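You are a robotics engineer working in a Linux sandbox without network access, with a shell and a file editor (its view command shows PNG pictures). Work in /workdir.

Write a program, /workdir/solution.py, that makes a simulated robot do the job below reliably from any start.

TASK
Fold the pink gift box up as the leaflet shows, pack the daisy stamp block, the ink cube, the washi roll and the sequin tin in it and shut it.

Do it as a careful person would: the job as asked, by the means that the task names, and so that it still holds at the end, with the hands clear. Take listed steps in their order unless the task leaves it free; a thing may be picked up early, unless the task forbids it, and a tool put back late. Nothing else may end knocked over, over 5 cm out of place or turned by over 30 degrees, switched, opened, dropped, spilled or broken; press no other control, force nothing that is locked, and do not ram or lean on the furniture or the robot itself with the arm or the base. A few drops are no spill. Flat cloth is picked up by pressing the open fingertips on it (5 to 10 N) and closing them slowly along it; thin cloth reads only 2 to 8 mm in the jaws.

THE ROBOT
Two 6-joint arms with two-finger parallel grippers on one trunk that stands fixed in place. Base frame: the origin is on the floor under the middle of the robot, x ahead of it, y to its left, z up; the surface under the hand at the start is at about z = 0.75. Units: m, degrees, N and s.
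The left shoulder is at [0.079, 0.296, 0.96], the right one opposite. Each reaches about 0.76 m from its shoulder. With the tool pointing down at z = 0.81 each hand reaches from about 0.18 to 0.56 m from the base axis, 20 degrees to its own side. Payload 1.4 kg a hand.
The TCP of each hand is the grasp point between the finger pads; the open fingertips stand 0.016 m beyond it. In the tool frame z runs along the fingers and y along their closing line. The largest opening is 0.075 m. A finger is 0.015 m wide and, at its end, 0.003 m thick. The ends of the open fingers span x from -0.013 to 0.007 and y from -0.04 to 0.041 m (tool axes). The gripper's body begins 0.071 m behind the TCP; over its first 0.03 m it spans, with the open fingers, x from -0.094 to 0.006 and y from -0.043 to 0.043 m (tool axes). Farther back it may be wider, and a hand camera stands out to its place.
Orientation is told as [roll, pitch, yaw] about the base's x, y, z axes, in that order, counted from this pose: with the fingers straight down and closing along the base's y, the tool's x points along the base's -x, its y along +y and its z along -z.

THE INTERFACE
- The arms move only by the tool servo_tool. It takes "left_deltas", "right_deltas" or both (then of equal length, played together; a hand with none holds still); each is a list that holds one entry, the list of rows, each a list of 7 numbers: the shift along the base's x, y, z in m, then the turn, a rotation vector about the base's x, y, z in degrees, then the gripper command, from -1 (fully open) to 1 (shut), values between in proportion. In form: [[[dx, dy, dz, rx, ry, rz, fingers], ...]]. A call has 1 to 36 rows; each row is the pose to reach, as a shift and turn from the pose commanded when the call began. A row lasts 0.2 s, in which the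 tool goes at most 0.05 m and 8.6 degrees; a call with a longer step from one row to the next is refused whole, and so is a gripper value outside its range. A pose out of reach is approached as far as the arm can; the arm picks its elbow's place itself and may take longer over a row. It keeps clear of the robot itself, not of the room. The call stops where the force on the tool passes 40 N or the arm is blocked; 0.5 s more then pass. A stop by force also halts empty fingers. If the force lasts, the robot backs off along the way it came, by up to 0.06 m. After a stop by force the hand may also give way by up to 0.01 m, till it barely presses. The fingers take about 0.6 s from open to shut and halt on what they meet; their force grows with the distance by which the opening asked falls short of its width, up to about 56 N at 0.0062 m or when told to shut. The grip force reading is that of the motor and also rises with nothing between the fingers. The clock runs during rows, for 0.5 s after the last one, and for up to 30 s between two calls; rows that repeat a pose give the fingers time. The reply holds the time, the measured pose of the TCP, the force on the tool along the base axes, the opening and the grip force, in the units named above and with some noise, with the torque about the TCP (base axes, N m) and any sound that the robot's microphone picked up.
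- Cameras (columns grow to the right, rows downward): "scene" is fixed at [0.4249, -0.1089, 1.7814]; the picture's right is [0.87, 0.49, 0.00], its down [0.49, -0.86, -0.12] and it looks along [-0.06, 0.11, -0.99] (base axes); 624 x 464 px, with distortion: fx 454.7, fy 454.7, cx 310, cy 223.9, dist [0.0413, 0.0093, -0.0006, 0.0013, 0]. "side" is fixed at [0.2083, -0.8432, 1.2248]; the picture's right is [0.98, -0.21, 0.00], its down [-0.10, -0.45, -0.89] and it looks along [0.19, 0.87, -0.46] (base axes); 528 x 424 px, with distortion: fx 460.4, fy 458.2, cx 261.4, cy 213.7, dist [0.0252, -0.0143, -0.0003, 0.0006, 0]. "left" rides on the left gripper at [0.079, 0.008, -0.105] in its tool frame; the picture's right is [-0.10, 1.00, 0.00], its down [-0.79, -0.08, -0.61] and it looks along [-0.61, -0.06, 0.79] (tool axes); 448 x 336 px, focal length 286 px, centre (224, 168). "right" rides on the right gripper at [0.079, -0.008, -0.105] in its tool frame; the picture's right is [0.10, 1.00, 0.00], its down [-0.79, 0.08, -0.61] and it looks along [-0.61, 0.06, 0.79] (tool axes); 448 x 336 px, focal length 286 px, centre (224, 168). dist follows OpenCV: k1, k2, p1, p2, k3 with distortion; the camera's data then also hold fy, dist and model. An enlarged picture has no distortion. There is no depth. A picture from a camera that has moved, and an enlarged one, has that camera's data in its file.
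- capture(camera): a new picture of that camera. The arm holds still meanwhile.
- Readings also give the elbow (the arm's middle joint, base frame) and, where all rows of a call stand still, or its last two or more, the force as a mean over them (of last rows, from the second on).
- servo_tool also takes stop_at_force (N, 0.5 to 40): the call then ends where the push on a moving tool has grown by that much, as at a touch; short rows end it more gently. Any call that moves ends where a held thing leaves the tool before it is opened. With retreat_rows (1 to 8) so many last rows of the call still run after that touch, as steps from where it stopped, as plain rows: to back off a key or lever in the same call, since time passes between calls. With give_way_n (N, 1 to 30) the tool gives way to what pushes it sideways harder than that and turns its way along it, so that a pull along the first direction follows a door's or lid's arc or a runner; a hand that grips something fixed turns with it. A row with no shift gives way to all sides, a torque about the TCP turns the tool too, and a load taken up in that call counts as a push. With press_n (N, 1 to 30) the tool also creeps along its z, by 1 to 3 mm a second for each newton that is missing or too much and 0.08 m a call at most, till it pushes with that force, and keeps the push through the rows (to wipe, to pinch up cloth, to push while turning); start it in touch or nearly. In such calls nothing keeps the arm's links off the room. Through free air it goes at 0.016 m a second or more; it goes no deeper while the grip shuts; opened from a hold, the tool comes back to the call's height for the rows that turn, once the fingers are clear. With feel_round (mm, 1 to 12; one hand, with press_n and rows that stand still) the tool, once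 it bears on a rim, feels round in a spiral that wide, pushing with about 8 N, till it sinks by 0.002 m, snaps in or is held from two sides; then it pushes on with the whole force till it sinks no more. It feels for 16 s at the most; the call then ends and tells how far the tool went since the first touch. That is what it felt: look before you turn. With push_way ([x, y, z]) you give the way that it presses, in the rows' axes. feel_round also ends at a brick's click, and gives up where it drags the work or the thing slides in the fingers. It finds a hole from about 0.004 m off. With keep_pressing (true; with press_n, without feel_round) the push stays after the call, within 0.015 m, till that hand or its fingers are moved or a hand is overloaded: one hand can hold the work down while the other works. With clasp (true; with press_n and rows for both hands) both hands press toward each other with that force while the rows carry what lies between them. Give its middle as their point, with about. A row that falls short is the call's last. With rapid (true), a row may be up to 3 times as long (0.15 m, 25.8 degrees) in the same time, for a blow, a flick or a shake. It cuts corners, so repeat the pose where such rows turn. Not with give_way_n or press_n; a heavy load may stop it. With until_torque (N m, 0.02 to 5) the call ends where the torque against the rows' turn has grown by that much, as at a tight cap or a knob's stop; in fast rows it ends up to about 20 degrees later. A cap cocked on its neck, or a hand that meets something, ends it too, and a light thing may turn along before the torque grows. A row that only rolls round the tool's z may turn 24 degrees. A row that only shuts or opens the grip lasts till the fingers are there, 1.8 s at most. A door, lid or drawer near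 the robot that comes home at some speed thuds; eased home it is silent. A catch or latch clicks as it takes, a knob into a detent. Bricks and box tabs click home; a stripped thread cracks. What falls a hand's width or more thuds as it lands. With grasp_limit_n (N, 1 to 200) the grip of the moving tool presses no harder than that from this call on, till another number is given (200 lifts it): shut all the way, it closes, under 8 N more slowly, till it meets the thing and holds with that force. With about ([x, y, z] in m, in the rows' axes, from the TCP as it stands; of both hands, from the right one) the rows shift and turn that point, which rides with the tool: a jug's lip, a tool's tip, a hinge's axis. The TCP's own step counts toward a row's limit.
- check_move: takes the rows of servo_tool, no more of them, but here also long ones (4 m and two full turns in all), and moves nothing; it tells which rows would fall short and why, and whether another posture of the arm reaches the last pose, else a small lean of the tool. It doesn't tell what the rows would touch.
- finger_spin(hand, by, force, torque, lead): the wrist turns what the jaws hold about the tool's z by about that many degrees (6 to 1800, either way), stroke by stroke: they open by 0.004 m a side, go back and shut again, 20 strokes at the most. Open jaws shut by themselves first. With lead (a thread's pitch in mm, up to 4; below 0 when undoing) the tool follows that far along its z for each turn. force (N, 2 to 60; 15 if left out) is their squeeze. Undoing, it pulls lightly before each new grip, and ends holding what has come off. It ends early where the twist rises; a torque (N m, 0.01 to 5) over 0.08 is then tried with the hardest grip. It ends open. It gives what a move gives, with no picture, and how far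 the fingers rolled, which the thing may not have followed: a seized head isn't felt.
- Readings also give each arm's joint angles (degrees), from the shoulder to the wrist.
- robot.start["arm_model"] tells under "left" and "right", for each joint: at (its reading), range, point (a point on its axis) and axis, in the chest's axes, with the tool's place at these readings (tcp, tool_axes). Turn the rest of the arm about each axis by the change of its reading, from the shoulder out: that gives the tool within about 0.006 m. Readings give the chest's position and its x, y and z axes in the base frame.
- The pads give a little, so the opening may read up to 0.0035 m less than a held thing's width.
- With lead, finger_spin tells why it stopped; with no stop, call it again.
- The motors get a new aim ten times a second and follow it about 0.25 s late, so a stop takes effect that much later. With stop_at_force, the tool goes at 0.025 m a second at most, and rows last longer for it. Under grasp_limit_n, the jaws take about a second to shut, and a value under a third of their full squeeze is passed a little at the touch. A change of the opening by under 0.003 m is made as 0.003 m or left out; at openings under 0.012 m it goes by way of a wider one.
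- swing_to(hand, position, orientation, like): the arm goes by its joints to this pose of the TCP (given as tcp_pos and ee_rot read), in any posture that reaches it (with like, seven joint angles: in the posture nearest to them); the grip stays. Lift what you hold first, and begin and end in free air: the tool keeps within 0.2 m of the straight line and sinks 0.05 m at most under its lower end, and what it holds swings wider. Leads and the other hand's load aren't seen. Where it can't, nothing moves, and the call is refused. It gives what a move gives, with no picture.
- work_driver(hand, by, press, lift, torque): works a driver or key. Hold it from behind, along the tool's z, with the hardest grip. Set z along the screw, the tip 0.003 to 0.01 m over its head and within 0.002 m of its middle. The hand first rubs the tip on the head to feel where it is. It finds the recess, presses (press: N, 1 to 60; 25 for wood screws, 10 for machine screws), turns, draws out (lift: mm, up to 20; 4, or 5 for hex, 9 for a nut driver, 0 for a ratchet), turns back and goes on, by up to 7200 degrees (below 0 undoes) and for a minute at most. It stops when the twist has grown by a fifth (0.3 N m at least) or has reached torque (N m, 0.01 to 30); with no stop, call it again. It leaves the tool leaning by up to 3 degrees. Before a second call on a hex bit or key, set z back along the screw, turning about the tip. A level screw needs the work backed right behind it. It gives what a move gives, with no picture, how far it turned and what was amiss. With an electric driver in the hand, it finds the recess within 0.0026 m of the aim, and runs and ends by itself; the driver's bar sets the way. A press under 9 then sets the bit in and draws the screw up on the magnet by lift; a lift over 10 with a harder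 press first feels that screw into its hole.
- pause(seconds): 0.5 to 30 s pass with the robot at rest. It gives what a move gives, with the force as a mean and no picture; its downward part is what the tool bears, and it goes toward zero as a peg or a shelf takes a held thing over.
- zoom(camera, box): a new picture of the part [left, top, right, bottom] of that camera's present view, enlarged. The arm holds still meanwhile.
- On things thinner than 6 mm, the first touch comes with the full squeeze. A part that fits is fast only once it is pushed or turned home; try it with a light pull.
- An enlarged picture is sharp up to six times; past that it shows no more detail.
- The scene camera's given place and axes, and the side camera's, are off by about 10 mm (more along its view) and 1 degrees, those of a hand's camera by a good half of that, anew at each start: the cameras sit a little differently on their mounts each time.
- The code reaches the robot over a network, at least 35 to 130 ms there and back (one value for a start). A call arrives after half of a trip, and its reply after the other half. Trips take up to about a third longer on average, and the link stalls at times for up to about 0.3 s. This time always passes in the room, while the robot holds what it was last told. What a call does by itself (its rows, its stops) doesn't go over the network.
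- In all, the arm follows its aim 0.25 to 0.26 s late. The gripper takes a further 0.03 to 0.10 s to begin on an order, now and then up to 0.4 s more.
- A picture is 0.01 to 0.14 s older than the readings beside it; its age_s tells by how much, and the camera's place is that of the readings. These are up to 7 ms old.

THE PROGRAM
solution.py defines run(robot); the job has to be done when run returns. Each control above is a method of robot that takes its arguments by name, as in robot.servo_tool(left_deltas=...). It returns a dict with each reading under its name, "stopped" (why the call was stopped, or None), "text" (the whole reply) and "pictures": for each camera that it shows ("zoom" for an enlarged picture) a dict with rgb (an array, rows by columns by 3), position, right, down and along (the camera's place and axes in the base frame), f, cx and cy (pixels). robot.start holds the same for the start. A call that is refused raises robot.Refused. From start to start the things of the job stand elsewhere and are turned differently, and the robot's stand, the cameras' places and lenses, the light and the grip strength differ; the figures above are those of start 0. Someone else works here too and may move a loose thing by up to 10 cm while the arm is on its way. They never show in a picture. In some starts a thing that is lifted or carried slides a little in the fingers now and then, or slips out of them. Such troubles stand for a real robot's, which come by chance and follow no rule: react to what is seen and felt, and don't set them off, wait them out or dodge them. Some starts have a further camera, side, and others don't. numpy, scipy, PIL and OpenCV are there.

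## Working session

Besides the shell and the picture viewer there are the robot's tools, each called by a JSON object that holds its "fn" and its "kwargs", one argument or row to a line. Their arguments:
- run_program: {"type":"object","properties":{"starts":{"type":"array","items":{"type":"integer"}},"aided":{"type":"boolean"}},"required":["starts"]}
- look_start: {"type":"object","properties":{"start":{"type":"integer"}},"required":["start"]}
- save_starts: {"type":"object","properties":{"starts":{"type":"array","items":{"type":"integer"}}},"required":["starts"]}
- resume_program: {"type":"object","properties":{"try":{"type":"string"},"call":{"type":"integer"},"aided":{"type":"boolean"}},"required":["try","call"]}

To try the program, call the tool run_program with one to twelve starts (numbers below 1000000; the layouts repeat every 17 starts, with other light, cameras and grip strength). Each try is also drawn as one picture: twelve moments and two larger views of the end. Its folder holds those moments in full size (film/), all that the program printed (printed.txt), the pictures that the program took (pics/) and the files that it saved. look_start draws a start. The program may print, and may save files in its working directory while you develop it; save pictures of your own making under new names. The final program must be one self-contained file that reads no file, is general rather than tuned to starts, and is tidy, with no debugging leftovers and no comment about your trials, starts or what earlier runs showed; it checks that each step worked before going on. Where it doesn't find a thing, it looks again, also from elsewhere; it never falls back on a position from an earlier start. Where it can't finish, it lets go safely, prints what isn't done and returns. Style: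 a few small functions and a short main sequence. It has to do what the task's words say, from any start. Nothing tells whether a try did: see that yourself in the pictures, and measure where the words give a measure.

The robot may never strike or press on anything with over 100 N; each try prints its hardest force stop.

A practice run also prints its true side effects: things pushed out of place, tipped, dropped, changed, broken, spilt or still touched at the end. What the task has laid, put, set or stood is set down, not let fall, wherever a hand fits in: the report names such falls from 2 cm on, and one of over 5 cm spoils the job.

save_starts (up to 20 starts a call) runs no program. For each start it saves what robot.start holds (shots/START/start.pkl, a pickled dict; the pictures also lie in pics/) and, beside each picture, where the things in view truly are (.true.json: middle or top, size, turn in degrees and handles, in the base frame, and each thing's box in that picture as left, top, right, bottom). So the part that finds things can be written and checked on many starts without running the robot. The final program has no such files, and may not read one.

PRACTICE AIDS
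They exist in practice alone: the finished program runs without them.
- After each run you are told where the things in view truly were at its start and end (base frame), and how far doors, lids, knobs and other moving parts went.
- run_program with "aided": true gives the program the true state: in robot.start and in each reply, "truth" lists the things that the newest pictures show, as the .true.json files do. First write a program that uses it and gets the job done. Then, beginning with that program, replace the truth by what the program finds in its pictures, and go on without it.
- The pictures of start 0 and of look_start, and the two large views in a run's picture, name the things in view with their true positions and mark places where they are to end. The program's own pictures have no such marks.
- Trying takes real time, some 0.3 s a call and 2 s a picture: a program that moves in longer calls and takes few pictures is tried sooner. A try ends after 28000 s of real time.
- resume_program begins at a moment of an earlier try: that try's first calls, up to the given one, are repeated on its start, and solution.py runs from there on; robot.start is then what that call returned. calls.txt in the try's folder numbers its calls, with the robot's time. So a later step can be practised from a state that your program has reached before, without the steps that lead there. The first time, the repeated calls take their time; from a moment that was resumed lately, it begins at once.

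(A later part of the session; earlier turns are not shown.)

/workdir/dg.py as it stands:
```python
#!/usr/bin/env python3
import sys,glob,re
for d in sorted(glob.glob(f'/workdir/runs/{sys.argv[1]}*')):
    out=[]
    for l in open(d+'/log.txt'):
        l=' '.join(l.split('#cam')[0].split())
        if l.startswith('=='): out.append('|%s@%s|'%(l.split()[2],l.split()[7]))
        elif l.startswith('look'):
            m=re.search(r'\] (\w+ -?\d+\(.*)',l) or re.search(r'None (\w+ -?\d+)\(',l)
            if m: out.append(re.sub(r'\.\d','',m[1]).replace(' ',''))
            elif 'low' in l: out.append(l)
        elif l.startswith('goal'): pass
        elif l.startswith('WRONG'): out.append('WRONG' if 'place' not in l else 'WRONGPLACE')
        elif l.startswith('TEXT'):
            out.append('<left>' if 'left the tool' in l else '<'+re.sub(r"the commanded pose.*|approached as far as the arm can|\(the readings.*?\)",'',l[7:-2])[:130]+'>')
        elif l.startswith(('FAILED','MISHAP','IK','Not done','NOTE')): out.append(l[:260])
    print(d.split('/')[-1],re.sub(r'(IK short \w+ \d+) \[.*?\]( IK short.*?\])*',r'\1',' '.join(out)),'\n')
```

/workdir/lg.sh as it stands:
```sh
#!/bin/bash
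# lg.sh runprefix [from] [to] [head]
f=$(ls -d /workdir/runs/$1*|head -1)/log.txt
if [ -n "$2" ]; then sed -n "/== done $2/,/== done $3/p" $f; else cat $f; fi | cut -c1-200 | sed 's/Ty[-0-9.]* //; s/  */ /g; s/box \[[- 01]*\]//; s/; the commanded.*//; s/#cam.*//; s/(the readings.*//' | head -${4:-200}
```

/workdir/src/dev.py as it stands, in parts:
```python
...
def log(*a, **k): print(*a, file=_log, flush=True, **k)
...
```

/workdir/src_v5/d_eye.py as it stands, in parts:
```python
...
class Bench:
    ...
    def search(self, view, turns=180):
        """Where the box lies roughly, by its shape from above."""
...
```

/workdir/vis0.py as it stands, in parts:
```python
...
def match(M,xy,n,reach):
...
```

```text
truly, at the start (base frame, m): pink gift box middle [0.367, -0.228, 0.751], turned 179.0 degrees; daisy stamp block middle [0.442, 0.105, 0.768], turned -127.0 degrees; pink gift box inside top [0.367, -0.23, 0.753], turned 179.0 degrees; ink cube middle [0.39, 0.044, 0.768], turned -137.0 degrees; washi roll middle [0.374, 0.164, 0.768], turned 49.0 degrees; sequin tin middle [0.322, 0.103, 0.767], turned -121.0 degrees; pink gift box right side middle [0.247, -0.225, 0.751], turned to 0.0 degrees (shut 90.0, open 0.0); pink gift box front wall middle [0.37, -0.117, 0.751], turned to -0.0 degrees (shut 90.0, open 0.0); pink gift box back wall middle [0.365, -0.339, 0.751], turned to -0.0 degrees (shut 90.0, open 0.0); pink gift box right front ear middle [0.249, -0.113, 0.751], turned to -0.0 degrees (shut 90.0, open 0.0); pink gift box wall top middle [0.37, -0.09, 0.751], turned to -0.0 degrees (shut 90.0, open 0.0); pink gift box right back ear middle [0.245, -0.336, 0.751], turned to 0.0 degrees (shut 90.0, open 0.0); pink gift box inner wall middle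 [0.371, -0.063, 0.751], turned to 0.0 degrees (shut 90.0, open 0.0); pink gift box left side middle [0.488, -0.231, 0.751], turned to 0.0 degrees (shut 90.0, open 0.0); pink gift box left front ear middle [0.49, -0.118, 0.751], turned to -0.0 degrees (shut 90.0, open 0.0); pink gift box left back ear middle [0.485, -0.341, 0.751], turned to 0.0 degrees (shut 90.0, open 0.0)
truly, at the end (base frame, m): pink gift box middle [0.374, -0.148, 0.751], turned -179.0 degrees; daisy stamp block middle [0.338, -0.178, 0.763], turned -164.0 degrees; pink gift box inside top [0.374, -0.15, 0.753], turned -179.0 degrees; ink cube middle [0.416, -0.176, 0.763], turned -165.0 degrees; washi roll middle [0.336, -0.113, 0.763], turned -8.0 degrees; sequin tin middle [0.414, -0.118, 0.762], turned -148.0 degrees; pink gift box right back ear middle [0.306, -0.233, 0.776], turned to 89.4 degrees (shut 90.0, open 0.0); pink gift box back wall middle [0.376, -0.236, 0.776], turned to 87.7 degrees (shut 90.0, open 0.0); pink gift box left back ear middle [0.446, -0.23, 0.776], turned to 89.4 degrees (shut 90.0, open 0.0); pink gift box right lid wing middle [0.283, -0.155, 0.778], turned to 92.6 degrees (shut 90.0, open 0.0); pink gift box right side middle [0.278, -0.151, 0.776], turned to 89.6 degrees (shut 90.0, open 0.0); pink gift box lid middle [0.374, -0.155, 0.796], turned to 94.5 degrees (shut 90.0, open 0.0); gift box leaflet middle [0.625, -0.328, 0.883], turned -88.0 degrees
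truly, parts that move: pink gift box right side turns from 90 (shut) to 0 (open) degrees: 0 at the start, 0 to 144.9 on the way, 89.6 at the end; pink gift box front wall turns from 90 (shut) to 0 (open) degrees: -0 at the start, -0.1 to 90.9 on the way, 89.4 at the end; pink gift box back wall turns from 90 (shut) to 0 (open) degrees: -0 at the start, -0.3 to 90.5 on the way, 87.7 at the end; pink gift box right front ear turns from 90 (shut) to 0 (open) degrees: -0 at the start, -24.5 to 146 on the way, 89.6 at the end; pink gift box wall top turns from 90 (shut) to 0 (open) degrees: -0 at the start, -0.1 to 98.4 on the way, 89.7 at the end; pink gift box right back ear turns from 90 (shut) to 0 (open) degrees: 0 at the start, -24.5 to 149.7 on the way, 89.4 at the end; pink gift box inner wall turns from 90 (shut) to 0 (open) degrees: 0 at the start, -0.1 to 111.3 on the way, 89.5 at the end; pink gift box left side turns from 90 (shut) to 0 (open) degrees: 0 at the start, 0 to 141 on the way, 89.7 at the end

start 27: the program ran to its end; ended at 1589 s after 812 calls; force stops 2, the hardest at 42 N; side effects: none; picture: runs/106_start27/film.png
truly, at the start (base frame, m): pink gift box middle [0.477, -0.131, 0.751], turned 176.0 degrees; daisy stamp block middle [0.346, 0.18, 0.768], turned 109.0 degrees; pink gift box inside top [0.477, -0.133, 0.753], turned 176.0 degrees; ink cube middle [0.326, 0.258, 0.768], turned 99.0 degrees; washi roll middle [0.433, 0.203, 0.768], turned -75.0 degrees; sequin tin middle [0.413, 0.281, 0.767], turned 115.0 degrees; pink gift box right front ear middle [0.365, -0.011, 0.751], turned to -0.0 degrees (shut 90.0, open 0.0); pink gift box right side middle [0.357, -0.123, 0.751], turned to 0.0 degrees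 (shut 90.0, open 0.0); order board middle [0.38, 0.231, 0.754], turned 105.0 degrees; pink gift box right back ear middle [0.349, -0.233, 0.751], turned to 0.0 degrees (shut 90.0, open 0.0); pink gift box front wall middle [0.485, -0.021, 0.751], turned to -0.0 degrees (shut 90.0, open 0.0); pink gift box wall top middle [0.487, 0.006, 0.751], turned to -0.0 degrees (shut 90.0, open 0.0); pink gift box inner wall middle [0.489, 0.033, 0.751], turned to 0.0 degrees (shut 90.0, open 0.0); pink gift box back wall middle [0.469, -0.242, 0.751], turned to -0.0 degrees (shut 90.0, open 0.0); pink gift box right lid wing middle [0.351, -0.342, 0.751], turned to 0.0 degrees (shut 90.0, open 0.0); pink gift box left front ear middle [0.605, -0.028, 0.751], turned to -0.0 degrees (shut 90.0, open 0.0)
truly, at the end (base frame, m): pink gift box middle [0.369, -0.147, 0.752], turned 178.0 degrees; daisy stamp block middle [0.346, 0.18, 0.768], turned 109.0 degrees; pink gift box inside top [0.369, -0.148, 0.753], turned 178.0 degrees; ink cube middle [0.326, 0.258, 0.768], turned 99.0 degrees; washi roll middle [0.433, 0.203, 0.768], turned -75.0 degrees; sequin tin middle [0.413, 0.281, 0.767], turned 115.0 degrees; pink gift box lid flap middle [0.359, -0.464, 0.752], turned to 0.2 degrees (shut 90.0, open 0.0); pink gift box right lid wing middle [0.252, -0.363, 0.752], turned to 0.2 degrees (shut 90.0, open 0.0); pink gift box lid middle [0.362, -0.363, 0.751], turned to 0.0 degrees (shut 90.0, open 0.0); pink gift box left lid wing middle [0.452, -0.369, 0.77], turned to 95.7 degrees (shut 90.0, open 0.0); pink gift box right back ear middle [0.297, -0.228, 0.776], turned to 88.7 degrees (shut 90.0, open 0.0); pink gift box back wall middle [0.365, -0.257, 0.752], turned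 to -0.0 degrees (shut 90.0, open 0.0); order board middle [0.38, 0.231, 0.754], turned 105.0 degrees; pink gift box left back ear middle [0.436, -0.234, 0.776], turned to 85.8 degrees (shut 90.0, open 0.0)
truly, parts that move: pink gift box right front ear turns from 90 (shut) to 0 (open) degrees: -0 at the start, -38.5 to 142.9 on the way, 89.6 at the end; pink gift box right side turns from 90 (shut) to 0 (open) degrees: 0 at the start, 0 to 149 on the way, 89.9 at the end; pink gift box right back ear turns from 90 (shut) to 0 (open) degrees: 0 at the start, -38.5 to 149.4 on the way, 88.7 at the end; pink gift box front wall turns from 90 (shut) to 0 (open) degrees: -0 at the start, -0.1 to 90.5 on the way, 89.4 at the end; pink gift box wall top turns from 90 (shut) to 0 (open) degrees: -0 at the start, -0.1 to 98.4 on the way, 85.4 at the end; pink gift box inner wall turns from 90 (shut) to 0 (open) degrees: 0 at the start, 0 to 108.7 on the way, 93.7 at the end; pink gift box back wall turns from 90 (shut) to 0 (open) degrees: -0 at the start, -0.2 to 0.1 on the way, -0 at the end; pink gift box right lid wing turns from 90 (shut) to 0 (open) degrees: 0 at the start, 0 to 0.2 on the way, 0.2 at the end

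start 31: the program ran to its end; ended at 1621 s after 724 calls; force stops 1, the hardest at 40 N; side effects: none; picture: runs/106_start31/film.png
truly, at the start (base frame, m): pink gift box middle [0.51, -0.159, 0.751], turned 166.0 degrees; daisy stamp block middle [0.635, 0.145, 0.768], turned -128.0 degrees; pink gift box inside top [0.509, -0.16, 0.753], turned 166.0 degrees; ink cube middle [0.581, 0.085, 0.768], turned -138.0 degrees; washi roll middle [0.568, 0.205, 0.768], turned 48.0 degrees; sequin tin middle [0.514, 0.145, 0.767], turned -122.0 degrees; pink gift box right side middle [0.393, -0.129, 0.751], turned to 0.0 degrees (shut 90.0, open 0.0); pink gift box right front ear middle [0.421, -0.02, 0.751], turned to -0.0 degrees (shut 90.0, open 0.0); pink gift box right back ear middle [0.366, -0.236, 0.751], turned to 0.0 degrees (shut 90.0, open 0.0); pink gift box front wall middle [0.537, -0.051, 0.751], turned to -0.0 degrees (shut 90.0, open 0.0); order board middle [0.574, 0.145, 0.754], turned -132.0 degrees; pink gift box wall top middle [0.544, -0.025, 0.751], turned to -0.0 degrees (shut 90.0, open 0.0); pink gift box back wall middle [0.483, -0.266, 0.751], turned to -0.0 degrees (shut 90.0, open 0.0); pink gift box inner wall middle [0.55, 0.001, 0.751], turned to 0.0 degrees (shut 90.0, open 0.0); pink gift box right lid wing middle [0.349, -0.344, 0.751], turned to 0.0 degrees (shut 90.0, open 0.0); pink gift box lid middle [0.457, -0.368, 0.751], turned to 0.0 degrees (shut 90.0, open 0.0)
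truly, at the end (base frame, m): pink gift box middle [0.389, -0.138, 0.751], turned -178.0 degrees; daisy stamp block middle [0.347, -0.171, 0.763], turned -178.0 degrees; pink gift box inside top [0.389, -0.139, 0.753], turned -178.0 degrees; ink cube middle [0.424, -0.167, 0.763], turned -163.0 degrees; washi roll middle [0.345, -0.107, 0.763], turned -21.0 degrees; sequin tin middle [0.425, -0.106, 0.762], turned 180.0 degrees; pink gift box right back ear middle [0.321, -0.223, 0.776], turned to 89.4 degrees (shut 90.0, open 0.0); pink gift box back wall middle [0.391, -0.225, 0.776], turned to 87.5 degrees (shut 90.0, open 0.0); pink gift box left back ear middle [0.461, -0.219, 0.775], turned to 89.4 degrees (shut 90.0, open 0.0); pink gift box right lid wing middle [0.298, -0.145, 0.777], turned to 93.8 degrees (shut 90.0, open 0.0); pink gift box right side middle [0.292, -0.14, 0.776], turned to 89.6 degrees (shut 90.0, open 0.0)
truly, parts that move: pink gift box right side turns from 90 (shut) to 0 (open) degrees: 0 at the start, 0 to 144.3 on the way, 89.6 at the end; pink gift box right front ear turns from 90 (shut) to 0 (open) degrees: -0 at the start, -23.1 to 140.8 on the way, 89.6 at the end; pink gift box right back ear turns from 90 (shut) to 0 (open) degrees: 0 at the start, -23.1 to 149 on the way, 89.4 at the end; pink gift box front wall turns from 90 (shut) to 0 (open) degrees: -0 at the start, -0.4 to 91.5 on the way, 89.4 at the end; pink gift box wall top turns from 90 (shut) to 0 (open) degrees: -0 at the start, -0 to 96.6 on the way, 93.4 at the end; pink gift box back wall turns from 90 (shut) to 0 (open) degrees: -0 at the start, -0.2 to 90.5 on the way, 87.5 at the end; pink gift box inner wall turns from 90 (shut) to 0 (open) degrees: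 0 at the start, -0.9 to 108.6 on the way, 85.7 at the end; pink gift box right lid wing turns from 90 (shut) to 0 (open) degrees: 0 at the start, 0 to 157.5 on the way, 93.8 at the end

start 32: the program ran to its end; ended at 1928 s after 893 calls; force stops 1, the hardest at 43 N; side effects: none; picture: runs/106_start32/film.png
truly, at the start (base frame, m): pink gift box middle [0.419, -0.158, 0.751], turned 166.0 degrees; daisy stamp block middle [0.421, 0.173, 0.768], turned -105.0 degrees; pink gift box inside top [0.419, -0.16, 0.753], turned 166.0 degrees; ink cube middle [0.396, 0.097, 0.768], turned -115.0 degrees; washi roll middle [0.336, 0.201, 0.768], turned 71.0 degrees; sequin tin middle [0.311, 0.125, 0.767], turned -99.0 degrees; pink gift box right side middle [0.302, -0.129, 0.751], turned to 0.0 degrees (shut 90.0, open 0.0); order board middle [0.366, 0.149, 0.754], turned -109.0 degrees; pink gift box right back ear middle [0.276, -0.235, 0.751], turned to 0.0 degrees (shut 90.0, open 0.0); pink gift box right front ear middle [0.33, -0.019, 0.751], turned to -0.0 degrees (shut 90.0, open 0.0); pink gift box back wall middle [0.392, -0.265, 0.751], turned to -0.0 degrees (shut 90.0, open 0.0); pink gift box front wall middle [0.446, -0.05, 0.751], turned to -0.0 degrees (shut 90.0, open 0.0); pink gift box wall top middle [0.453, -0.024, 0.751], turned to -0.0 degrees (shut 90.0, open 0.0); pink gift box right lid wing middle [0.259, -0.344, 0.751], turned to 0.0 degrees (shut 90.0, open 0.0); pink gift box inner wall middle [0.46, 0.002, 0.751], turned to 0.0 degrees (shut 90.0, open 0.0); pink gift box lid middle [0.367, -0.368, 0.751], turned to 0.0 degrees (shut 90.0, open 0.0)
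truly, at the end (base frame, m): pink gift box middle [0.383, -0.15, 0.751], turned -177.0 degrees; daisy stamp block middle [0.344, -0.179, 0.763], turned -161.0 degrees; pink gift box inside top [0.383, -0.152, 0.753], turned -177.0 degrees; ink cube middle [0.425, -0.171, 0.763], turned -161.0 degrees; washi roll middle [0.341, -0.105, 0.763], turned 14.0 degrees; sequin tin middle [0.419, -0.107, 0.762], turned -133.0 degrees; pink gift box right back ear middle [0.318, -0.237, 0.776], turned to 89.4 degrees (shut 90.0, open 0.0); pink gift box back wall middle [0.388, -0.238, 0.776], turned to 87.6 degrees (shut 90.0, open 0.0); pink gift box left back ear middle [0.457, -0.23, 0.776], turned to 89.4 degrees (shut 90.0, open 0.0); pink gift box right lid wing middle [0.292, -0.16, 0.778], turned to 94.0 degrees (shut 90.0, open 0.0); pink gift box right side middle [0.286, -0.156, 0.776], turned to 89.6 degrees (shut 90.0, open 0.0); pink gift box lid middle [0.383, -0.157, 0.796], turned to 94.7 degrees (shut 90.0, open 0.0)
truly, parts that move: pink gift box right side turns from 90 (shut) to 0 (open) degrees: 0 at the start, 0 to 143.4 on the way, 89.6 at the end; pink gift box right back ear turns from 90 (shut) to 0 (open) degrees: 0 at the start, -20.7 to 148.8 on the way, 89.4 at the end; pink gift box right front ear turns from 90 (shut) to 0 (open) degrees: -0 at the start, -20.7 to 146.8 on the way, 89.6 at the end; pink gift box back wall turns from 90 (shut) to 0 (open) degrees: -0 at the start, -0.2 to 90.6 on the way, 87.6 at the end; pink gift box front wall turns from 90 (shut) to 0 (open) degrees: -0 at the start, -0.1 to 91 on the way, 89.4 at the end; pink gift box wall top turns from 90 (shut) to 0 (open) degrees: -0 at the start, -0 to 97.8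 on the way, 91.6 at the end; pink gift box right lid wing turns from 90 (shut) to 0 (open) degrees: 0 at the start, 0 to 157.7 on the way, 94 at the end; pink gift box inner wall turns from 90 (shut) to 0 (open) degrees: 0 at the start, -1.3 to 109.8 on the way, 87.5 at the end

start 37: the program ran to its end; ended at 1123 s after 533 calls; force stops 1, the hardest at 41 N; side effects: none; picture: runs/106_start37/film.png
truly, at the start (base frame, m): pink gift box middle [0.552, -0.21, 0.751], turned 159.0 degrees; daisy stamp block middle [0.492, 0.154, 0.768], turned -45.0 degrees; pink gift box inside top [0.551, -0.212, 0.753], turned 159.0 degrees; ink cube middle [0.544, 0.093, 0.768], turned -55.0 degrees; washi roll middle [0.424, 0.095, 0.768], turned 131.0 degrees; sequin tin middle [0.476, 0.034, 0.767], turned -39.0 degrees; pink gift box right side middle [0.439, -0.167, 0.751], turned to 0.0 degrees (shut 90.0, open 0.0); pink gift box right back ear middle [0.4, -0.27, 0.751], turned to 0.0 degrees (shut 90.0, open 0.0); order board middle [0.484, 0.094, 0.754], turned -49.0 degrees; pink gift box right front ear middle [0.479, -0.062, 0.751], turned to -0.0 degrees (shut 90.0, open 0.0); pink gift box right lid wing middle [0.37, -0.375, 0.751], turned to 0.0 degrees (shut 90.0, open 0.0); pink gift box back wall middle [0.512, -0.313, 0.751], turned to -0.0 degrees (shut 90.0, open 0.0); pink gift box front wall middle [0.591, -0.106, 0.751], turned to -0.0 degrees (shut 90.0, open 0.0); pink gift box lid middle [0.475, -0.412, 0.751], turned to 0.0 degrees (shut 90.0, open 0.0); pink gift box wall top middle [0.601, -0.081, 0.751], turned to -0.0 degrees (shut 90.0, open 0.0); pink gift box inner wall middle [0.611, -0.056, 0.751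], turned to 0.0 degrees (shut 90.0, open 0.0)
truly, at the end (base frame, m): pink gift box middle [0.425, -0.233, 0.752], turned 173.0 degrees; daisy stamp block middle [0.492, 0.154, 0.768], turned -45.0 degrees; pink gift box inside top [0.425, -0.234, 0.753], turned 173.0 degrees; ink cube middle [0.544, 0.093, 0.768], turned -55.0 degrees; washi roll middle [0.424, 0.095, 0.768], turned 131.0 degrees; sequin tin middle [0.476, 0.034, 0.767], turned -39.0 degrees; pink gift box right lid wing middle [0.287, -0.436, 0.752], turned to 0.0 degrees (shut 90.0, open 0.0); pink gift box lid flap middle [0.384, -0.547, 0.752], turned to 0.0 degrees (shut 90.0, open 0.0); pink gift box lid middle [0.397, -0.447, 0.751], turned to -0.0 degrees (shut 90.0, open 0.0); pink gift box right back ear middle [0.345, -0.308, 0.776], turned to 86.5 degrees (shut 90.0, open 0.0); pink gift box back wall middle [0.411, -0.342, 0.752], turned to 0.0 degrees (shut 90.0, open 0.0); pink gift box left lid wing middle [0.506, -0.464, 0.752], turned to 0.1 degrees (shut 90.0, open 0.0); pink gift box left back ear middle [0.486, -0.326, 0.779], turned to 86.7 degrees (shut 90.0, open 0.0); pink gift box right side middle [0.329, -0.22, 0.776], turned to 88.8 degrees (shut 90.0, open 0.0); pink gift box left side middle [0.524, -0.245, 0.775], turned to 82.9 degrees (shut 90.0, open 0.0); pink gift box right front ear middle [0.369, -0.14, 0.776], turned to 87.3 degrees (shut 90.0, open 0.0)
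truly, parts that move: pink gift box right side turns from 90 (shut) to 0 (open) degrees: 0 at the start, 0 to 147.8 on the way, 88.8 at the end; pink gift box right back ear turns from 90 (shut) to 0 (open) degrees: 0 at the start, -33.3 to 146.6 on the way, 86.5 at the end; pink gift box right front ear turns from 90 (shut) to 0 (open) degrees: -0 at the start, -33.4 to 146.8 on the way, 87.3 at the end; pink gift box right lid wing turns from 90 (shut) to 0 (open) degrees: 0 at the start, 0 to 0 on the way, 0 at the end; pink gift box back wall turns from 90 (shut) to 0 (open) degrees: -0 at the start, -0.2 to 0.1 on the way, 0 at the end; pink gift box front wall turns from 90 (shut) to 0 (open) degrees: -0 at the start, -0.1 to 90.7 on the way, 52.2 at the end; pink gift box lid turns from 90 (shut) to 0 (open) degrees: 0 at the start, -0.1 to 0.2 on the way, -0 at the end; pink gift box wall top turns from 90 (shut) to 0 (open) degrees: -0 at the start, -0 to 98.6 on the way, 57.7 at the end

start 42: the program ran to its end; ended at 1188 s after 533 calls; force stops 2, the hardest at 56 N; side effects: none; picture: runs/106_start42/film.png
truly, at the start (base frame, m): pink gift box middle [0.367, -0.228, 0.751], turned 179.0 degrees; daisy stamp block middle [0.442, 0.105, 0.768], turned -127.0 degrees; pink gift box inside top [0.367, -0.23, 0.753], turned 179.0 degrees; ink cube middle [0.39, 0.044, 0.768], turned -137.0 degrees; washi roll middle [0.374, 0.164, 0.768], turned 49.0 degrees; sequin tin middle [0.322, 0.103, 0.767], turned -121.0 degrees; order board middle [0.382, 0.104, 0.754], turned -131.0 degrees; pink gift box right side middle [0.247, -0.225, 0.751], turned to 0.0 degrees (shut 90.0, open 0.0); pink gift box right front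 ear middle [0.249, -0.113, 0.751], turned to -0.0 degrees (shut 90.0, open 0.0); pink gift box inner wall middle [0.371, -0.063, 0.751], turned to 0.0 degrees (shut 90.0, open 0.0); pink gift box front wall middle [0.37, -0.117, 0.751], turned to -0.0 degrees (shut 90.0, open 0.0); pink gift box wall top middle [0.37, -0.09, 0.751], turned to -0.0 degrees (shut 90.0, open 0.0); pink gift box right back ear middle [0.245, -0.336, 0.751], turned to 0.0 degrees (shut 90.0, open 0.0); pink gift box back wall middle [0.365, -0.339, 0.751], turned to -0.0 degrees (shut 90.0, open 0.0); pink gift box left side middle [0.488, -0.231, 0.751], turned to 0.0 degrees (shut 90.0, open 0.0); pink gift box left front ear middle [0.49, -0.118, 0.751], turned to -0.0 degrees (shut 90.0, open 0.0)
truly, at the end (base frame, m): pink gift box middle [0.351, -0.141, 0.751], turned 167.0 degrees; daisy stamp block middle [0.442, 0.105, 0.768], turned -127.0 degrees; pink gift box inside top [0.35, -0.142, 0.753], turned 167.0 degrees; ink cube middle [0.4, 0.033, 0.768], turned -137.0 degrees; washi roll middle [0.374, 0.164, 0.768], turned 49.0 degrees; sequin tin middle [0.322, 0.103, 0.767], turned -121.0 degrees; pink gift box lid flap middle [0.282, -0.449, 0.776], turned to 0.6 degrees (shut 90.0, open 0.0); pink gift box lid middle [0.304, -0.351, 0.765], turned to -0.9 degrees (shut 90.0, open 0.0); pink gift box right lid wing middle [0.195, -0.33, 0.766], turned to 0.1 degrees (shut 90.0, open 0.0); pink gift box left lid wing middle [0.411, -0.378, 0.766], turned to 0.1 degrees (shut 90.0, open 0.0); pink gift box back wall middle [0.327, -0.249, 0.754], turned to 6.7 degrees (shut 90.0, open 0.0); pink gift box right back ear middle [0.264, -0.207, 0.776], turned to 89.3 degrees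 (shut 90.0, open 0.0); pink gift box left back ear middle [0.402, -0.24, 0.778], turned to 85.1 degrees (shut 90.0, open 0.0); gift box leaflet middle [0.624, -0.327, 0.883], turned -88.0 degrees
truly, parts that move: pink gift box right side turns from 90 (shut) to 0 (open) degrees: 0 at the start, 0 to 147.4 on the way, 88.5 at the end; pink gift box right front ear turns from 90 (shut) to 0 (open) degrees: -0 at the start, -31.5 to 146.6 on the way, 87.1 at the end; pink gift box inner wall turns from 90 (shut) to 0 (open) degrees: 0 at the start, -0.1 to 126.5 on the way, 73.1 at the end; pink gift box front wall turns from 90 (shut) to 0 (open) degrees: -0 at the start, -0.1 to 90.6 on the way, 44.7 at the end; pink gift box wall top turns from 90 (shut) to 0 (open) degrees: -0 at the start, -0 to 60.2 on the way, 21.3 at the end; pink gift box right back ear turns from 90 (shut) to 0 (open) degrees: 0 at the start, -31.4 to 151.9 on the way, 89.3 at the end; pink gift box back wall turns from 90 (shut) to 0 (open) degrees: -0 at the start, -0.1 to 44.2 on the way, 6.7 at the end; pink gift box left side turns from 90 (shut) to 0 (open) degrees: 0 at the start, 0 to 141.1 on the way, 84.3 at the end
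```

```bash
cd /workdir; ./dg.py 106 | cut -c1-330
```

```text
106_start17 |0@100| <left> fs27(27) <left> <left> fs63(63) fs85(84) ns24(24)base0(?) ns41(40)base0(?) ns74(74)base0(?) ns86(86)base0(?) fs85(84) |1@441| nbe87(86)ns86(86) fbe86(85)fs85(84) nfe89(88)ns86(?) ffe88(87)fs86(85) |2@661| top20(17) <left> <heard: click, click> front89(?)top55(?)inner55(?) |3@810| fw31(31) fw43(43) fw75

106_start18 |0@98| fs-0(0) fs1(1) fs21(21) fs34(34) fs70(70) fs84(84) ns20(20)base0(?) <left> <left> ns33(32)base0(?) ns63(62)base0(?) ns84(83)base0(?) fs84(84) |1@539| nbe89(88)ns84(83) fbe87(86)fs84(84) nfe88(87)ns85(?) ffe86(86)fs85(85) |2@770| top0(0) top1(0) <stopped in row 14 (right hand): the force on the tool passed its 

106_start19 |0@97| fs-0(0) fs1(0) fs31(30) fs69(69) fs84(84) <stopped in row 14 (right hand): the force on the tool passed its limit at 40 N ; > MISHAP the near side would not stand up | the right arm was held up ['stroke', 'play'] ns22(21)base-0(?) <left> ns32(32)base-0(?) ns60(60)base-0(?) ns84(83)base-0(?) fs84(83) |1@517| nb

106_start20 |0@94| IK short right 9 fs-1(0) IK short right 7 fs0(1) <left> IK short right 7 fs30(30) IK short right 4 fs66(65) fs87(86) ns26(25)base-0(?) ns40(40)base0(?) ns73(74)base0(?) ns85(86)base0(?) fs87(86) |1@489| nbe88(88)ns85(86) fbe87(86)fs88(?) nfe82(85)ns85(?) WRONG IK short left 3 ffe86(85)fs88(87) |2@728| top16(16

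106_start21 |0@100| <left> fs25(25) fs65(65) fs85(84) ns25(25)base-0(?) ns44(44)base-0(?) ns73(73)base-0(?) ns85(85)base-0(?) fs85(84) |1@403| nbe88(87)ns85(85) fbe70(87)fs89(85) WRONG WRONG fbe88(87)fs89(84) WRONG nfe84(82)ns86(?) ffe89(88)fs86(85) |2@676| top7(8) <left> top25(24) <heard: click, click> front89(?)top82(?)inner97

106_start22 |0@95| fs0(-0) IK short right 3 fs1(0) <left> IK short right 4 fs29(28) IK short right 2 fs65(65) fs85(84) ns26(26)base0(?) ns38(38)base0(?) ns75(74)base0(?) ns86(86)base0(?) fs84(84) |1@501| nbe88(88)ns86(86) fbe86(86)fs85(84) nfe88(85)ns88(?) ffe90(89)fs85(84) |2@752| top17(17) <left> <heard: click, click> front87(

106_start25 |0@97| <left> fs28(28) fs64(64) fs84(84) ns25(24)base0(?) ns41(41)base0(?) ns75(74)base0(?) ns86(86)base-0(?) fs84(83) |1@397| nbe89(89)ns86(86) fbe87(87)fs85(84) nfe87(86)ns86(?) ffe42(88)fs84(84) WRONG ffe89(88)fs84(84) |2@685| <left> top18(17) <left> <heard: click, click> front89(?)top82(79)inner97(?) |3@826| fw30

106_start27 |0@98| <left> IK short right 3 fs31(30) IK short right 6 fs72(71) <stopped in row 24 (right hand): the force on the tool passed its limit at 42 N ; > MISHAP the far side would not stand up | the right arm was held up ['lay_over', 'play'] fs76(?) IK short right 6 fs81(86) WRONG IK short right 6 fs106(89) WRONG ns8(5)b

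106_start31 |0@98| <left> fs26(26) fs56(55) fs83(83) ns24(24)base0(?) <right hand out of reach, : row 4 (row 4: joint 4 at its end (1 is at the shoulder); short by 0.009 m and 2.0 degrees)> <right hand out of reach, : row 1 (row 1: joint 4 at its end (1 is at the shoulder); short by 0.009 m and 2.0 degrees)> <right hand out of r

106_start32 |0@97| <left> fs28(26) fs50(49) fs84(83) ns20(20)base0(?) ns35(35)base0(?) ns73(72)base0(?) ns85(85)base0(?) fs84(83) |1@387| nbe89(88)ns85(85) fbe86(85)fs85(83) nfe86(87)ns85(?) ffe88(88)fs85(83) |2@616| top1(0) top1(0) top1(1) top2(2) top17(19) <left> <left> <heard: click, click', 'stopped in row 3 (left hand): the

106_start37 |0@99| <left> IK short right 5 fs23(23) IK short right 3 fs40(39) IK short right 4 fs84(82) ns27(27)base0(?) <stopped in row 14 (right hand): the arm was blocked; > <left> ns40(40)base0(?) ns75(75)base0(?) ns82(85)base0(?) WRONG ns84(88)base0(?) WRONG fs83(82) |1@494| nbe88(86)ns85(87) fbe87(87)fs84(82) nfe84(87)ns87

106_start42 |0@98| <stopped in row 15 (right hand): the force on the tool passed its limit at 40 N ; > MISHAP the far side would not stand up | the right arm was held up ['stroke', 'play'] fs11(8) fs28(29) fs68(69) fs85(84) <left> <left> ns26(25)base0(?) ns48(47)base0(?) ns75(74)base0(?) ns88(88)base-0(?) fs84(83) |1@427| nbe90(
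```

```bash
cd /workdir; cat > flat.py <<'E'
import sys,glob,re
for d in sorted(glob.glob('runs/%s_*'%sys.argv[1])):
    out=[];cur=None
    for l in open(d+'/log.txt'):
        m=re.match(r'clamp (-?\d+)',l)
        if m: cur=['h'+m[1]]
        elif cur is not None and l.startswith(('coaxed','begun')):
            a=re.findall(r'(?:fs|ns|top|fw|nw|flap):(-?\d+)',l); cur.append(('c' if l[0]=='c' else 'b')+(a[-1] if a else '-'))
        elif cur is not None and 'look#' in l:
            m=re.search(r'\] (\w+) -?\d+\(([^)]*)\)',l.split('off')[1])
            if m: out.append('%s:%s>%s'%(m[1],''.join(cur),m[2].split('.')[0] if float(m[2].replace('?','9'))>3 else m[2])); cur=None
    print(d[14:],' '.join(out))
E
python3 - 106 < flat.py; for s in 20 37; do ./lg.sh 106_start$s | sed -n '/done 2/,$p' | grep -v -E "^(clamp|begun)" | cut -c1-135 | head -24; done
```

```text
17 fs:h4b9>27 ns:h4b7>24 top:h4b4>17 fw:h4b10>31 nw:h4b9>31 flap:h4b9>32
18 fs:h4b10>0.1 fs:h0c12>1.0 fs:h0b10>21 ns:h4b8>20 top:h4b4>0.3 top:h0b4>0.4 top:h7b4>? top:h2b4>17 fw:h4b12>1.1 fw:h0c11>3 fw:h0b13>29 nw:h4b9>5 nw:h0b18>37 flap:h4b9>1.5 flap:h0c11>3 flap:h0b12>30
19 fs:h4b8>0.1 fs:h0c12>0.9 fs:h0b10>30 ns:h4b8>21 top:h4b4>? top:h0b7>17 fw:h4b->0.3 fw:h0c10>1.0 fw:h0b12>30 nw:h4b5>0.7 nw:h0c10>0.9 nw:h0b10>26 flap:h4b9>22
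20 fs:h4b8>0.0 fs:h0c12>1.0 fs:h0b9>30 ns:h4b11>25 top:h4b4>16
21 fs:h4b8>25 ns:h4b12>25 top:h4b4>8 top:h0b14>24 fw:h4b12>2.5 fw:h0c13>4 fw:h0b14>32 nw:h4b11>31 flap:h4b9>30
22 fs:h4b9>-0.0 fs:h0c12>0.9 fs:h0b10>28 ns:h4b11>26 top:h4b4>17 fw:h4b10>30 nw:h4b10>32 flap:h4b8>0.6 flap:h0c10>0.9 flap:h0b11>32
25 fs:h4b9>28 ns:h4b8>24 top:h4b4>17 fw:h4b10>29 nw:h4b9>30 flap:h4b9>27
27 fs:h4b8>30 ns:h4b10>5 ns:h0b16>29 top:h4b4>19 fw:h4b11>31
31 fs:h4b9>26 ns:h4b8>24 top:h4b4>6 top:h0b12>20 fw:h4b10>22 nw:h4b10>29 flap:h4b8>30
32 fs:h4b10>26 ns:h4b7>20 top:h4b4>0.3 top:h0b5>0.3 top:h7b4>1.7 top:h2b6>2.1 top:h-2b7>19 fw:h4b->0.6 fw:h0c12>0.6 fw:h0b12>15 nw:h4b7>0.5 nw:h0c9>1.2 nw:h0b11>30 flap:h4b10>0.7 flap:h0c10>2.4 flap:h0b12>33
37 fs:h4b8>23 ns:h4b10>27 top:h4b4>? top:h0b4>16
42 fs:h4b9>8 ns:h4b8>25 top:h4b4>2.2 top:h0b6>5
== done 2 fold_ears call 320 sim 728 real 715
roll r [ 4 -23 2] e [-5 -3 5] F [-1 -2 27] o54/4 box [1 3 1 0 0] ffe:79 inner:15 top:42
 look#22 [ 417. -227.] -11.2 sc 458 off [0 0 1 0 0] top 16(16.6) 
hold r [-24 -37 4] e [-4 3 0] F [ 1 -2 29] o3/0  top:17
under l [-17 183 2] e [ 3 18 -6] F [-3 7 2] o0/27  inner:2
0 l [-14 161 24] e [ 6 -1 9] F [0 3 0] o0/26  front:8 inner:11 top:37
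45 l [-26 126 63] e [-6 -4 -1] F [ 0 3 -2] o0/26  ffe:82 fs:84 front:49 inner:8 top:33
90 l [-14 74 86] e [ 6 2 10] F [-5 6 7] o49/0  ffe:86 front:71 inner:3 nfe:87 top:22
(149, [0, -4, -10]) l [-15 50 90] e [ 5 -9 20] F [-2 5 15] o52/0  ffe:92 front:91 nfe:92
(181, [1, -6, -12]) l [-12 44 79] e [ 8 -8 27] F [-6 9 21] o45/1  ffe:111 fs:82 front:93 nfe:126 ns:84 top:34
(213, [2, -5, -12]) l [-10 33 68] e [ 10 -22 32] F [-5 5 18] o44/25  ffe:149 fs:70 front:105 inner:1 nfe:151 ns:70 top:36
upright l [-4 61 57] e [ 16 -27 33] F [-2 2 10] o44/24  inner:10 nfe:142 ns:67 top:45
low l [-5 60 54] e [ 15 -28 46] F [-3 -1 24] o44/24  ffe:153 front:106 inner:4 nfe:145 top:50
low l [-5 60 49] e [ 15 -28 41] F [-4 1 28] o44/24  ffe:154 inner:2 ns:66 top:52
low l [-5 60 49] e [ 15 -28 41] F [-6 1 35] o44/24  ffe:155 inner:-2 top:56
squeezed l [-4 53 56] e [ 16 -35 48] F [-2 -4 12] o44/32  ffe:146 front:104 inner:3 nfe:138 ns:65 top:52
TEXT ['stopped in row 8 (left hand): the held thing left the tool
TEXT ['stopped in row 8 (left hand): the held thing left the tool
TEXT ['stopped in row 5 (left hand): the held thing left the tool
TEXT ['stopped in row 2 (left hand): the held thing left the tool
gripped l [-5 85 79] e [15 -3 49] F [-1 0 12] o10/8  ffe:92 front:80 inner:-1 nfe:88 ns:70 top:30
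TEXT ['stopped in row 7 (left hand): the held thing left the tool
drawn l [-14 132 3] e [ 6 44 -7] F [ 0 6 31] o7/0  front:-0 inner:7 top:88
squeezed l [-14 132 7] e [ 6 44 -3] F [ 0 6 11] o4/6  inner:4 top:95
== done 2 fold_ears call 318 sim 744 real 712
TEXT ['stopped in row 14 (right hand): the force on the tool passed its limit at 41 N 
MISHAP the inner wall would not lift | the right arm was held up ['stroke', 'play']
 look#22 [ 441. -241.] -6.8 sc 314 off [0 0 1 1 0] top -3(?) 
TEXT ['stopped in row 14 (right hand): the held thing left the tool
roll r [ 7 -27 -2] e [-8 -5 1] F [-1 -1 30] o52/0  inner:-0 top:16
 look#23 [ 440. -241.] -6.7 sc 351 off [1 0 1 0 0] top 17(16.4) 
hold r [-25 -34 5] e [-4 4 1] F [ 0 -2 30] o3/0  
under l [-20 184 0] e [ 0 19 -8] F [-4 6 3] o0/25  top:15
0 l [-17 176 15] e [ 3 15 -1] F [-2 7 1] o0/26  inner:7 top:30
45 l [-25 126 65] e [-5 -3 0] F [-1 2 -2] o0/26  front:49 top:32
90 l [-20 69 80] e [ 0 -4 4] F [-2 4 3] o50/0  ffe:90 front:88 nfe:89 top:31
(149, [-1, -3, -4]) l [-19 58 69] e [ 1 0 -2] F [-1 3 4] o53/0  ffe:96 front:91 inner:12 nfe:91 top:46
(181, [-1, -3, -5]) l [-18 52 52] e [2 0 0] F [-1 2 6] o48/0  ffe:98 fs:87 inner:13 nfe:93 top:75
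TEXT ['stopped in row 2 (left hand): the held thing left the tool
TEXT ['stopped in row 5 (left hand): the held thing left the tool
TEXT ['stopped in row 11 (left hand): the held thing left the tool
TEXT ['stopped in row 8 (left hand): the held thing left the tool
MISHAP the front wall did not lock | the left arm was held up ['roll_over', 'follow', 'go', 'play']
 look#24 [ 440. -241.] -6.7 sc 258 off [-1 0 1 0 0] front 54(?) top 54(?) inner 9(?) 
hold r [-26 -37 5] e [-4 3 1] F [ 1 0 29] o4/0  ffe:84 fs:83 front:52 inner:7 nfe:87 ns:89 top:58
under l [-22 120 67] e [-2 0 -3] F [-3 2 1] o0/29  
90.0 l [-17 71 88] e [ 3 -1 11] F [-3 4 5] o50/0  ffe:85 front:68 top:69
(149, [1, -3, -9]) l [-18 46 91] e [ 2 -12 21] F [-2 3 14] o52/0  ffe:104 fs:85 front:90 nfe:90 top:73
```

```bash
cd /workdir && ./lg.sh 106_start22 | sed -n '/done 2/,/done 3/p' | grep -v -E "^(clamp|begun|roll| look)" | cut -c1-135 | head -16; for s in 17 18 19 21 25 27 31 32; do ./lg.sh 106_start$s | grep -E "^(under|90 l)" | cut -c1-40 | tr '\n' ' '; echo; done;  ./lg.sh 106_start42 | sed -n '/done 2/,$p' | grep -v -E "^(clamp|begun)" | cut -c1-135 | head -30
```

```text
== done 2 fold_ears call 325 sim 752 real 713
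hold r [-25 -38 7] e [-4 3 1] F [-1 1 31] o4/0  top:17
under l [-16 176 7] e [ 4 11 0] F [-4 8 8] o0/40  inner:3
0 l [-15 170 15] e [ 5 9 -1] F [-1 4 0] o0/39  inner:8 top:27
45 l [-24 127 65] e [-4 -2 1] F [-1 4 -2] o0/40  front:46 top:30
90 l [-18 70 81] e [ 2 -2 5] F [0 3 3] o51/1  ffe:90 fs:83 front:89 nfe:90 ns:86 top:29
(149, [-1, -3, -5]) l [-18 56 73] e [ 2 -2 3] F [1 4 6] o51/1  ffe:96 front:91 inner:14 nfe:92 top:50
(181, [-2, -3, -6]) l [-20 48 54] e [ 0 -4 2] F [-1 3 7] o45/1  ffe:98 fs:88 inner:15 nfe:96 ns:88 top:81
TEXT ['stopped in row 2 (left hand): the held thing left the tool
(213, [-2, -3, -4]) l [-25 52 29] e [-5 -3 -7] F [0 4 4] o35/3  ffe:90 fs:91 inner:35 nfe:90 ns:91 top:99
upright l [-26 88 15] e [-6 0 -9] F [-2 3 2] o29/3  inner:54
low l [-25 86 5] e [-5 -2 -3] F [ 0 1 14] o28/2  inner:58
squeezed l [-24 88 6] e [-4 0 -2] F [ 0 -1 3] o9/31  fs:88 inner:109 ns:88 top:71
gripped l [-20 88 32] e [0 0 2] F [ 2 -2 2] o9/5  inner:108 top:72
TEXT ['heard: click, click']
drawn l [-24 86 4] e [-4 -2 -6] F [-1 1 26] o9/5  inner:98 top:82
under l [-20 175 5] e [ 0 10 -2] F [-4 7 90 l [-20 70 82] e [ 0 -3 5] F [-1 2 3]  
under l [-19 176 6] e [ 1 12 -2] F [-4 7 90 l [-17 69 83] e [ 3 -3 7] F [-1 2 3]  
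under l [-20 177 3] e [ 0 13 -4] F [-4 9 90 l [-19 70 81] e [ 1 -2 4] F [-2 3 3]  
under l [-21 174 6] e [-2 9 -2] F [-4 4  90 l [-19 70 80] e [ 1 -2 4] F [-2 3 4]  
under l [-23 177 4] e [-3 13 -3] F [-4 8 90 l [-18 69 81] e [ 2 -3 4] F [-2 3 2]  
under l [-16 175 7] e [ 4 10 -1] F [-4 7 90 l [-14 68 85] e [ 6 -5 9] F [0 3 4] o 
under l [-19 169 8] e [1 5 0] F [-3 4 4] 90 l [-16 66 84] e [ 4 -7 8] F [-2 2 4]  
under l [-22 177 5] e [-2 13 -3] F [-4 7 90 l [-20 68 80] e [ 0 -4 3] F [-2 3 2]  
== done 2 fold_ears call 290 sim 673 real 648
roll r [ 11 -28 4] e [-1 -5 5] F [ 1 0 28] o53/0 box [0 3 1 0 0] ffe:84 top:2
 look#22 [ 337. -216.] -10.8 sc 449 off [0 1 1 0 0] top 6(2.2) 
roll r [ 10 -29 4] e [-6 -4 5] F [-1 0 26] o51/2  inner:52 top:18
 look#23 [ 337. -217.] -11.1 sc 408 off [0 0 1 0 0] top 25(5.0) 
WRONG top
hold r [-27 -39 8] e [-5 2 2] F [ 1 1 32] o5/0  top:5
under l [-21 172 5] e [-1 7 -3] F [-3 5 4] o0/29  inner:23
0 l [-18 160 19] e [ 2 -2 4] F [-1 3 0] o0/28  front:5 inner:34 top:12
45 l [-21 128 67] e [-1 -1 3] F [ 0 3 -2] o0/28  front:44 inner:33
90 l [-19 69 83] e [ 1 -4 6] F [-3 2 4] o50/1  ffe:88 fs:83 front:84 inner:38 nfe:89 top:14
(149, [-1, -2, -5]) l [-18 53 73] e [ 2 -6 3] F [1 1 5] o50/2  ffe:91 front:90 inner:50 top:18
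(181, [-1, -2, -4]) l [-20 50 52] e [ 0 -2 0] F [0 3 5] o45/1  inner:82 nfe:90 top:22
(213, [-1, -3, -2]) l [-26 54 31] e [-6 -1 -5] F [-1 4 2] o35/3  ffe:90 inner:113 top:20
TEXT ['stopped in row 8 (left hand): the held thing left the tool
upright l [-25 87 18] e [-5 -1 -6] F [-2 4 5] o28/2  fs:86 inner:126 top:23
low l [-24 87 4] e [-4 -1 -4] F [ 0 1 18] o29/2  inner:126
squeezed l [-22 84 4] e [-2 -4 -4] F [ 0 -1 5] o19/30  top:39
gripped l [-23 88 6] e [ -3 0 -24] F [ 4 -4 -4] o9/9  fs:88 inner:122 top:56
drawn l [-24 88 2] e [-4 0 -8] F [ 0 1 27] o9/8  inner:120 ns:88 top:60
squeezed l [-24 88 3] e [-4 0 -7] F [-1 2 9] o9/33  
gripped l [-24 89 17] e [ -4 1 -13] F [ 2 -3 0] o9/12  inner:121 top:58
drawn l [-25 89 0] e [ -5 1 -10] F [ 0 2 26] o9/14  inner:119 top:60
squeezed l [-24 88 3] e [-4 0 -7] F [ 1 -1 10] o9/33  
gripped l [-24 88 19] e [ -4 0 -11] F [ 2 -3 0] o10/6  inner:121 top:54
drawn l [-26 89 -1] e [ -6 1 -11] F [-1 1 26] o10/4  inner:120 top:58
squeezed l [-25 88 3] e [-5 0 -7] F [ 0 -1 8] o8/42  inner:121
gripped l [-24 89 18] e [ -4 1 -12] F [ 1 -3 1] o8/30  inner:122 top:57
drawn l [-24 89 11] e [-4 1 1] F [-3 2 30] o8/29  inner:120 top:59
 look#24 [ 337. -206.] -11.7 sc 405 off [0 0 1 0 0] front 49(?) top 52(?) inner 57(?) 
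```

```bash
cd /workdir; awk '/^[0-9]+ (left|right)/{n=$1; h=$2} /^ \[[-0-9.]+, /{if (h=="left" && n>=352 && n<=380) print n, $0}' runs/106_start20/rows.txt | sed -E 's/\[[^]]*, 0\.0, [^]]*, [^]]*, [^]]*\]//' | cut -c1-100 | head -22; ./lg.sh 106_start27 | sed -n '/fw 9[0-9](/,$p' | cut -c1-170 | head -8
```

```text
352  [0.4195, -0.0671, 0.8069] [-50.8, -15.5, 4.7]  [3.3, 1.3, -2.3]
353  [0.4145, -0.073, 0.8167] [-54.1, -13.8, 5.0]  [3.9, 0.8, -2.3]
354  [0.408, -0.0867, 0.832] [-55.0, -13.6, 3.9]  [1.0, 1.9, -2.0]
355  [0.407, -0.0908, 0.8355] [-54.8, -13.0, 4.2]  [0.1, 2.7, -1.5]
356  [0.4081, -0.0956, 0.8381] [-54.5, -13.2, 4.5]  [-1.6, 4.0, 0.6]
357  [0.4103, -0.1023, 0.8406] [-54.3, -13.7, 5.6]  [-1.4, 3.9, 0.6]
358  [0.4101, -0.1141, 0.8429] [-54.9, -14.7, 5.8]  [-1.1, 3.7, 2.3]
359  [0.4104, -0.1233, 0.8423] [-55.5, -15.1, 6.0]  [-1.9, 3.9, 2.7]
360  [0.4099, -0.1267, 0.8364] [-54.8, -14.8, 6.3]  [-4.1, 6.5, 6.8]
361  [0.4071, -0.1357, 0.8374] [-51.6, -16.1, 4.9]  [-0.6, 4.4, 9.0]
362  [0.4043, -0.143, 0.8373] [-51.0, -16.7, 4.3]  [0.1, 3.0, 12.1]
363  [0.4025, -0.1463, 0.8359] [-50.3, -16.8, 3.6]  [-1.0, 5.8, 14.8]
364  [0.4017, -0.1475, 0.8346] [-47.8, -16.9, 2.8]  [-2.2, 6.9, 18.6]
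365  [0.4016, -0.15, 0.8341] [-44.8, -17.6, 1.9]  [-3.2, 7.0, 19.3]
366  [0.402, -0.1511, 0.8332] [-42.3, -18.5, 1.6]  [-3.3, 8.5, 19.3]
367  [0.4018, -0.1532, 0.832] [-39.3, -19.4, 0.9]  [-4.1, 9.6, 21.0]
368  [0.4015, -0.1551, 0.8319] [-36.7, -20.1, 0.1]  [-3.6, 9.0, 20.4]
369  [0.4008, -0.1588, 0.8314] [-32.6, -21.2, -1.4]  [-4.0, 9.7, 19.8]
370  [0.3992, -0.1672, 0.8299] [-29.8, -22.0, -2.2]  [-3.0, 7.2, 18.0]
371  [0.3986, -0.1701, 0.8286] [-25.9, -22.8, -3.6]  [-3.5, 6.3, 17.8]
372  [0.3987, -0.1748, 0.8245] [-8.1, -29.3, -8.9]  [-1.7, 2.5, 9.9]
373  [0.3965, -0.1749, 0.8183] [-6.8, -30.2, -9.2]  [-3.5, -0.1, 23.8]
 look#31 [ 382. -154.] -0.2 sc 344 off [0 0 1 0 0] fw 96(95.8) 
goal 383 -150 0
TEXT ['stopped in row 6 (right hand): the arm was blocked (hand on something outside)
TEXT ['stopped in row 8 (right hand): the arm was blocked (hand on something outside)
TEXT ['stopped in row 8 (right hand): the arm was blocked (hand on something outside)
TEXT ['stopped in row 8 (right hand): the arm was blocked (hand on something outside)
MISHAP the near wing would not stand up | the right arm was held up ['stroke', 'prise', 'go', 'play']
 look#32 [ 383. -154.] -0.3 sc 298 off [0 0 1 0 0] nw 0(0.2) lid -0(0.0) 
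```

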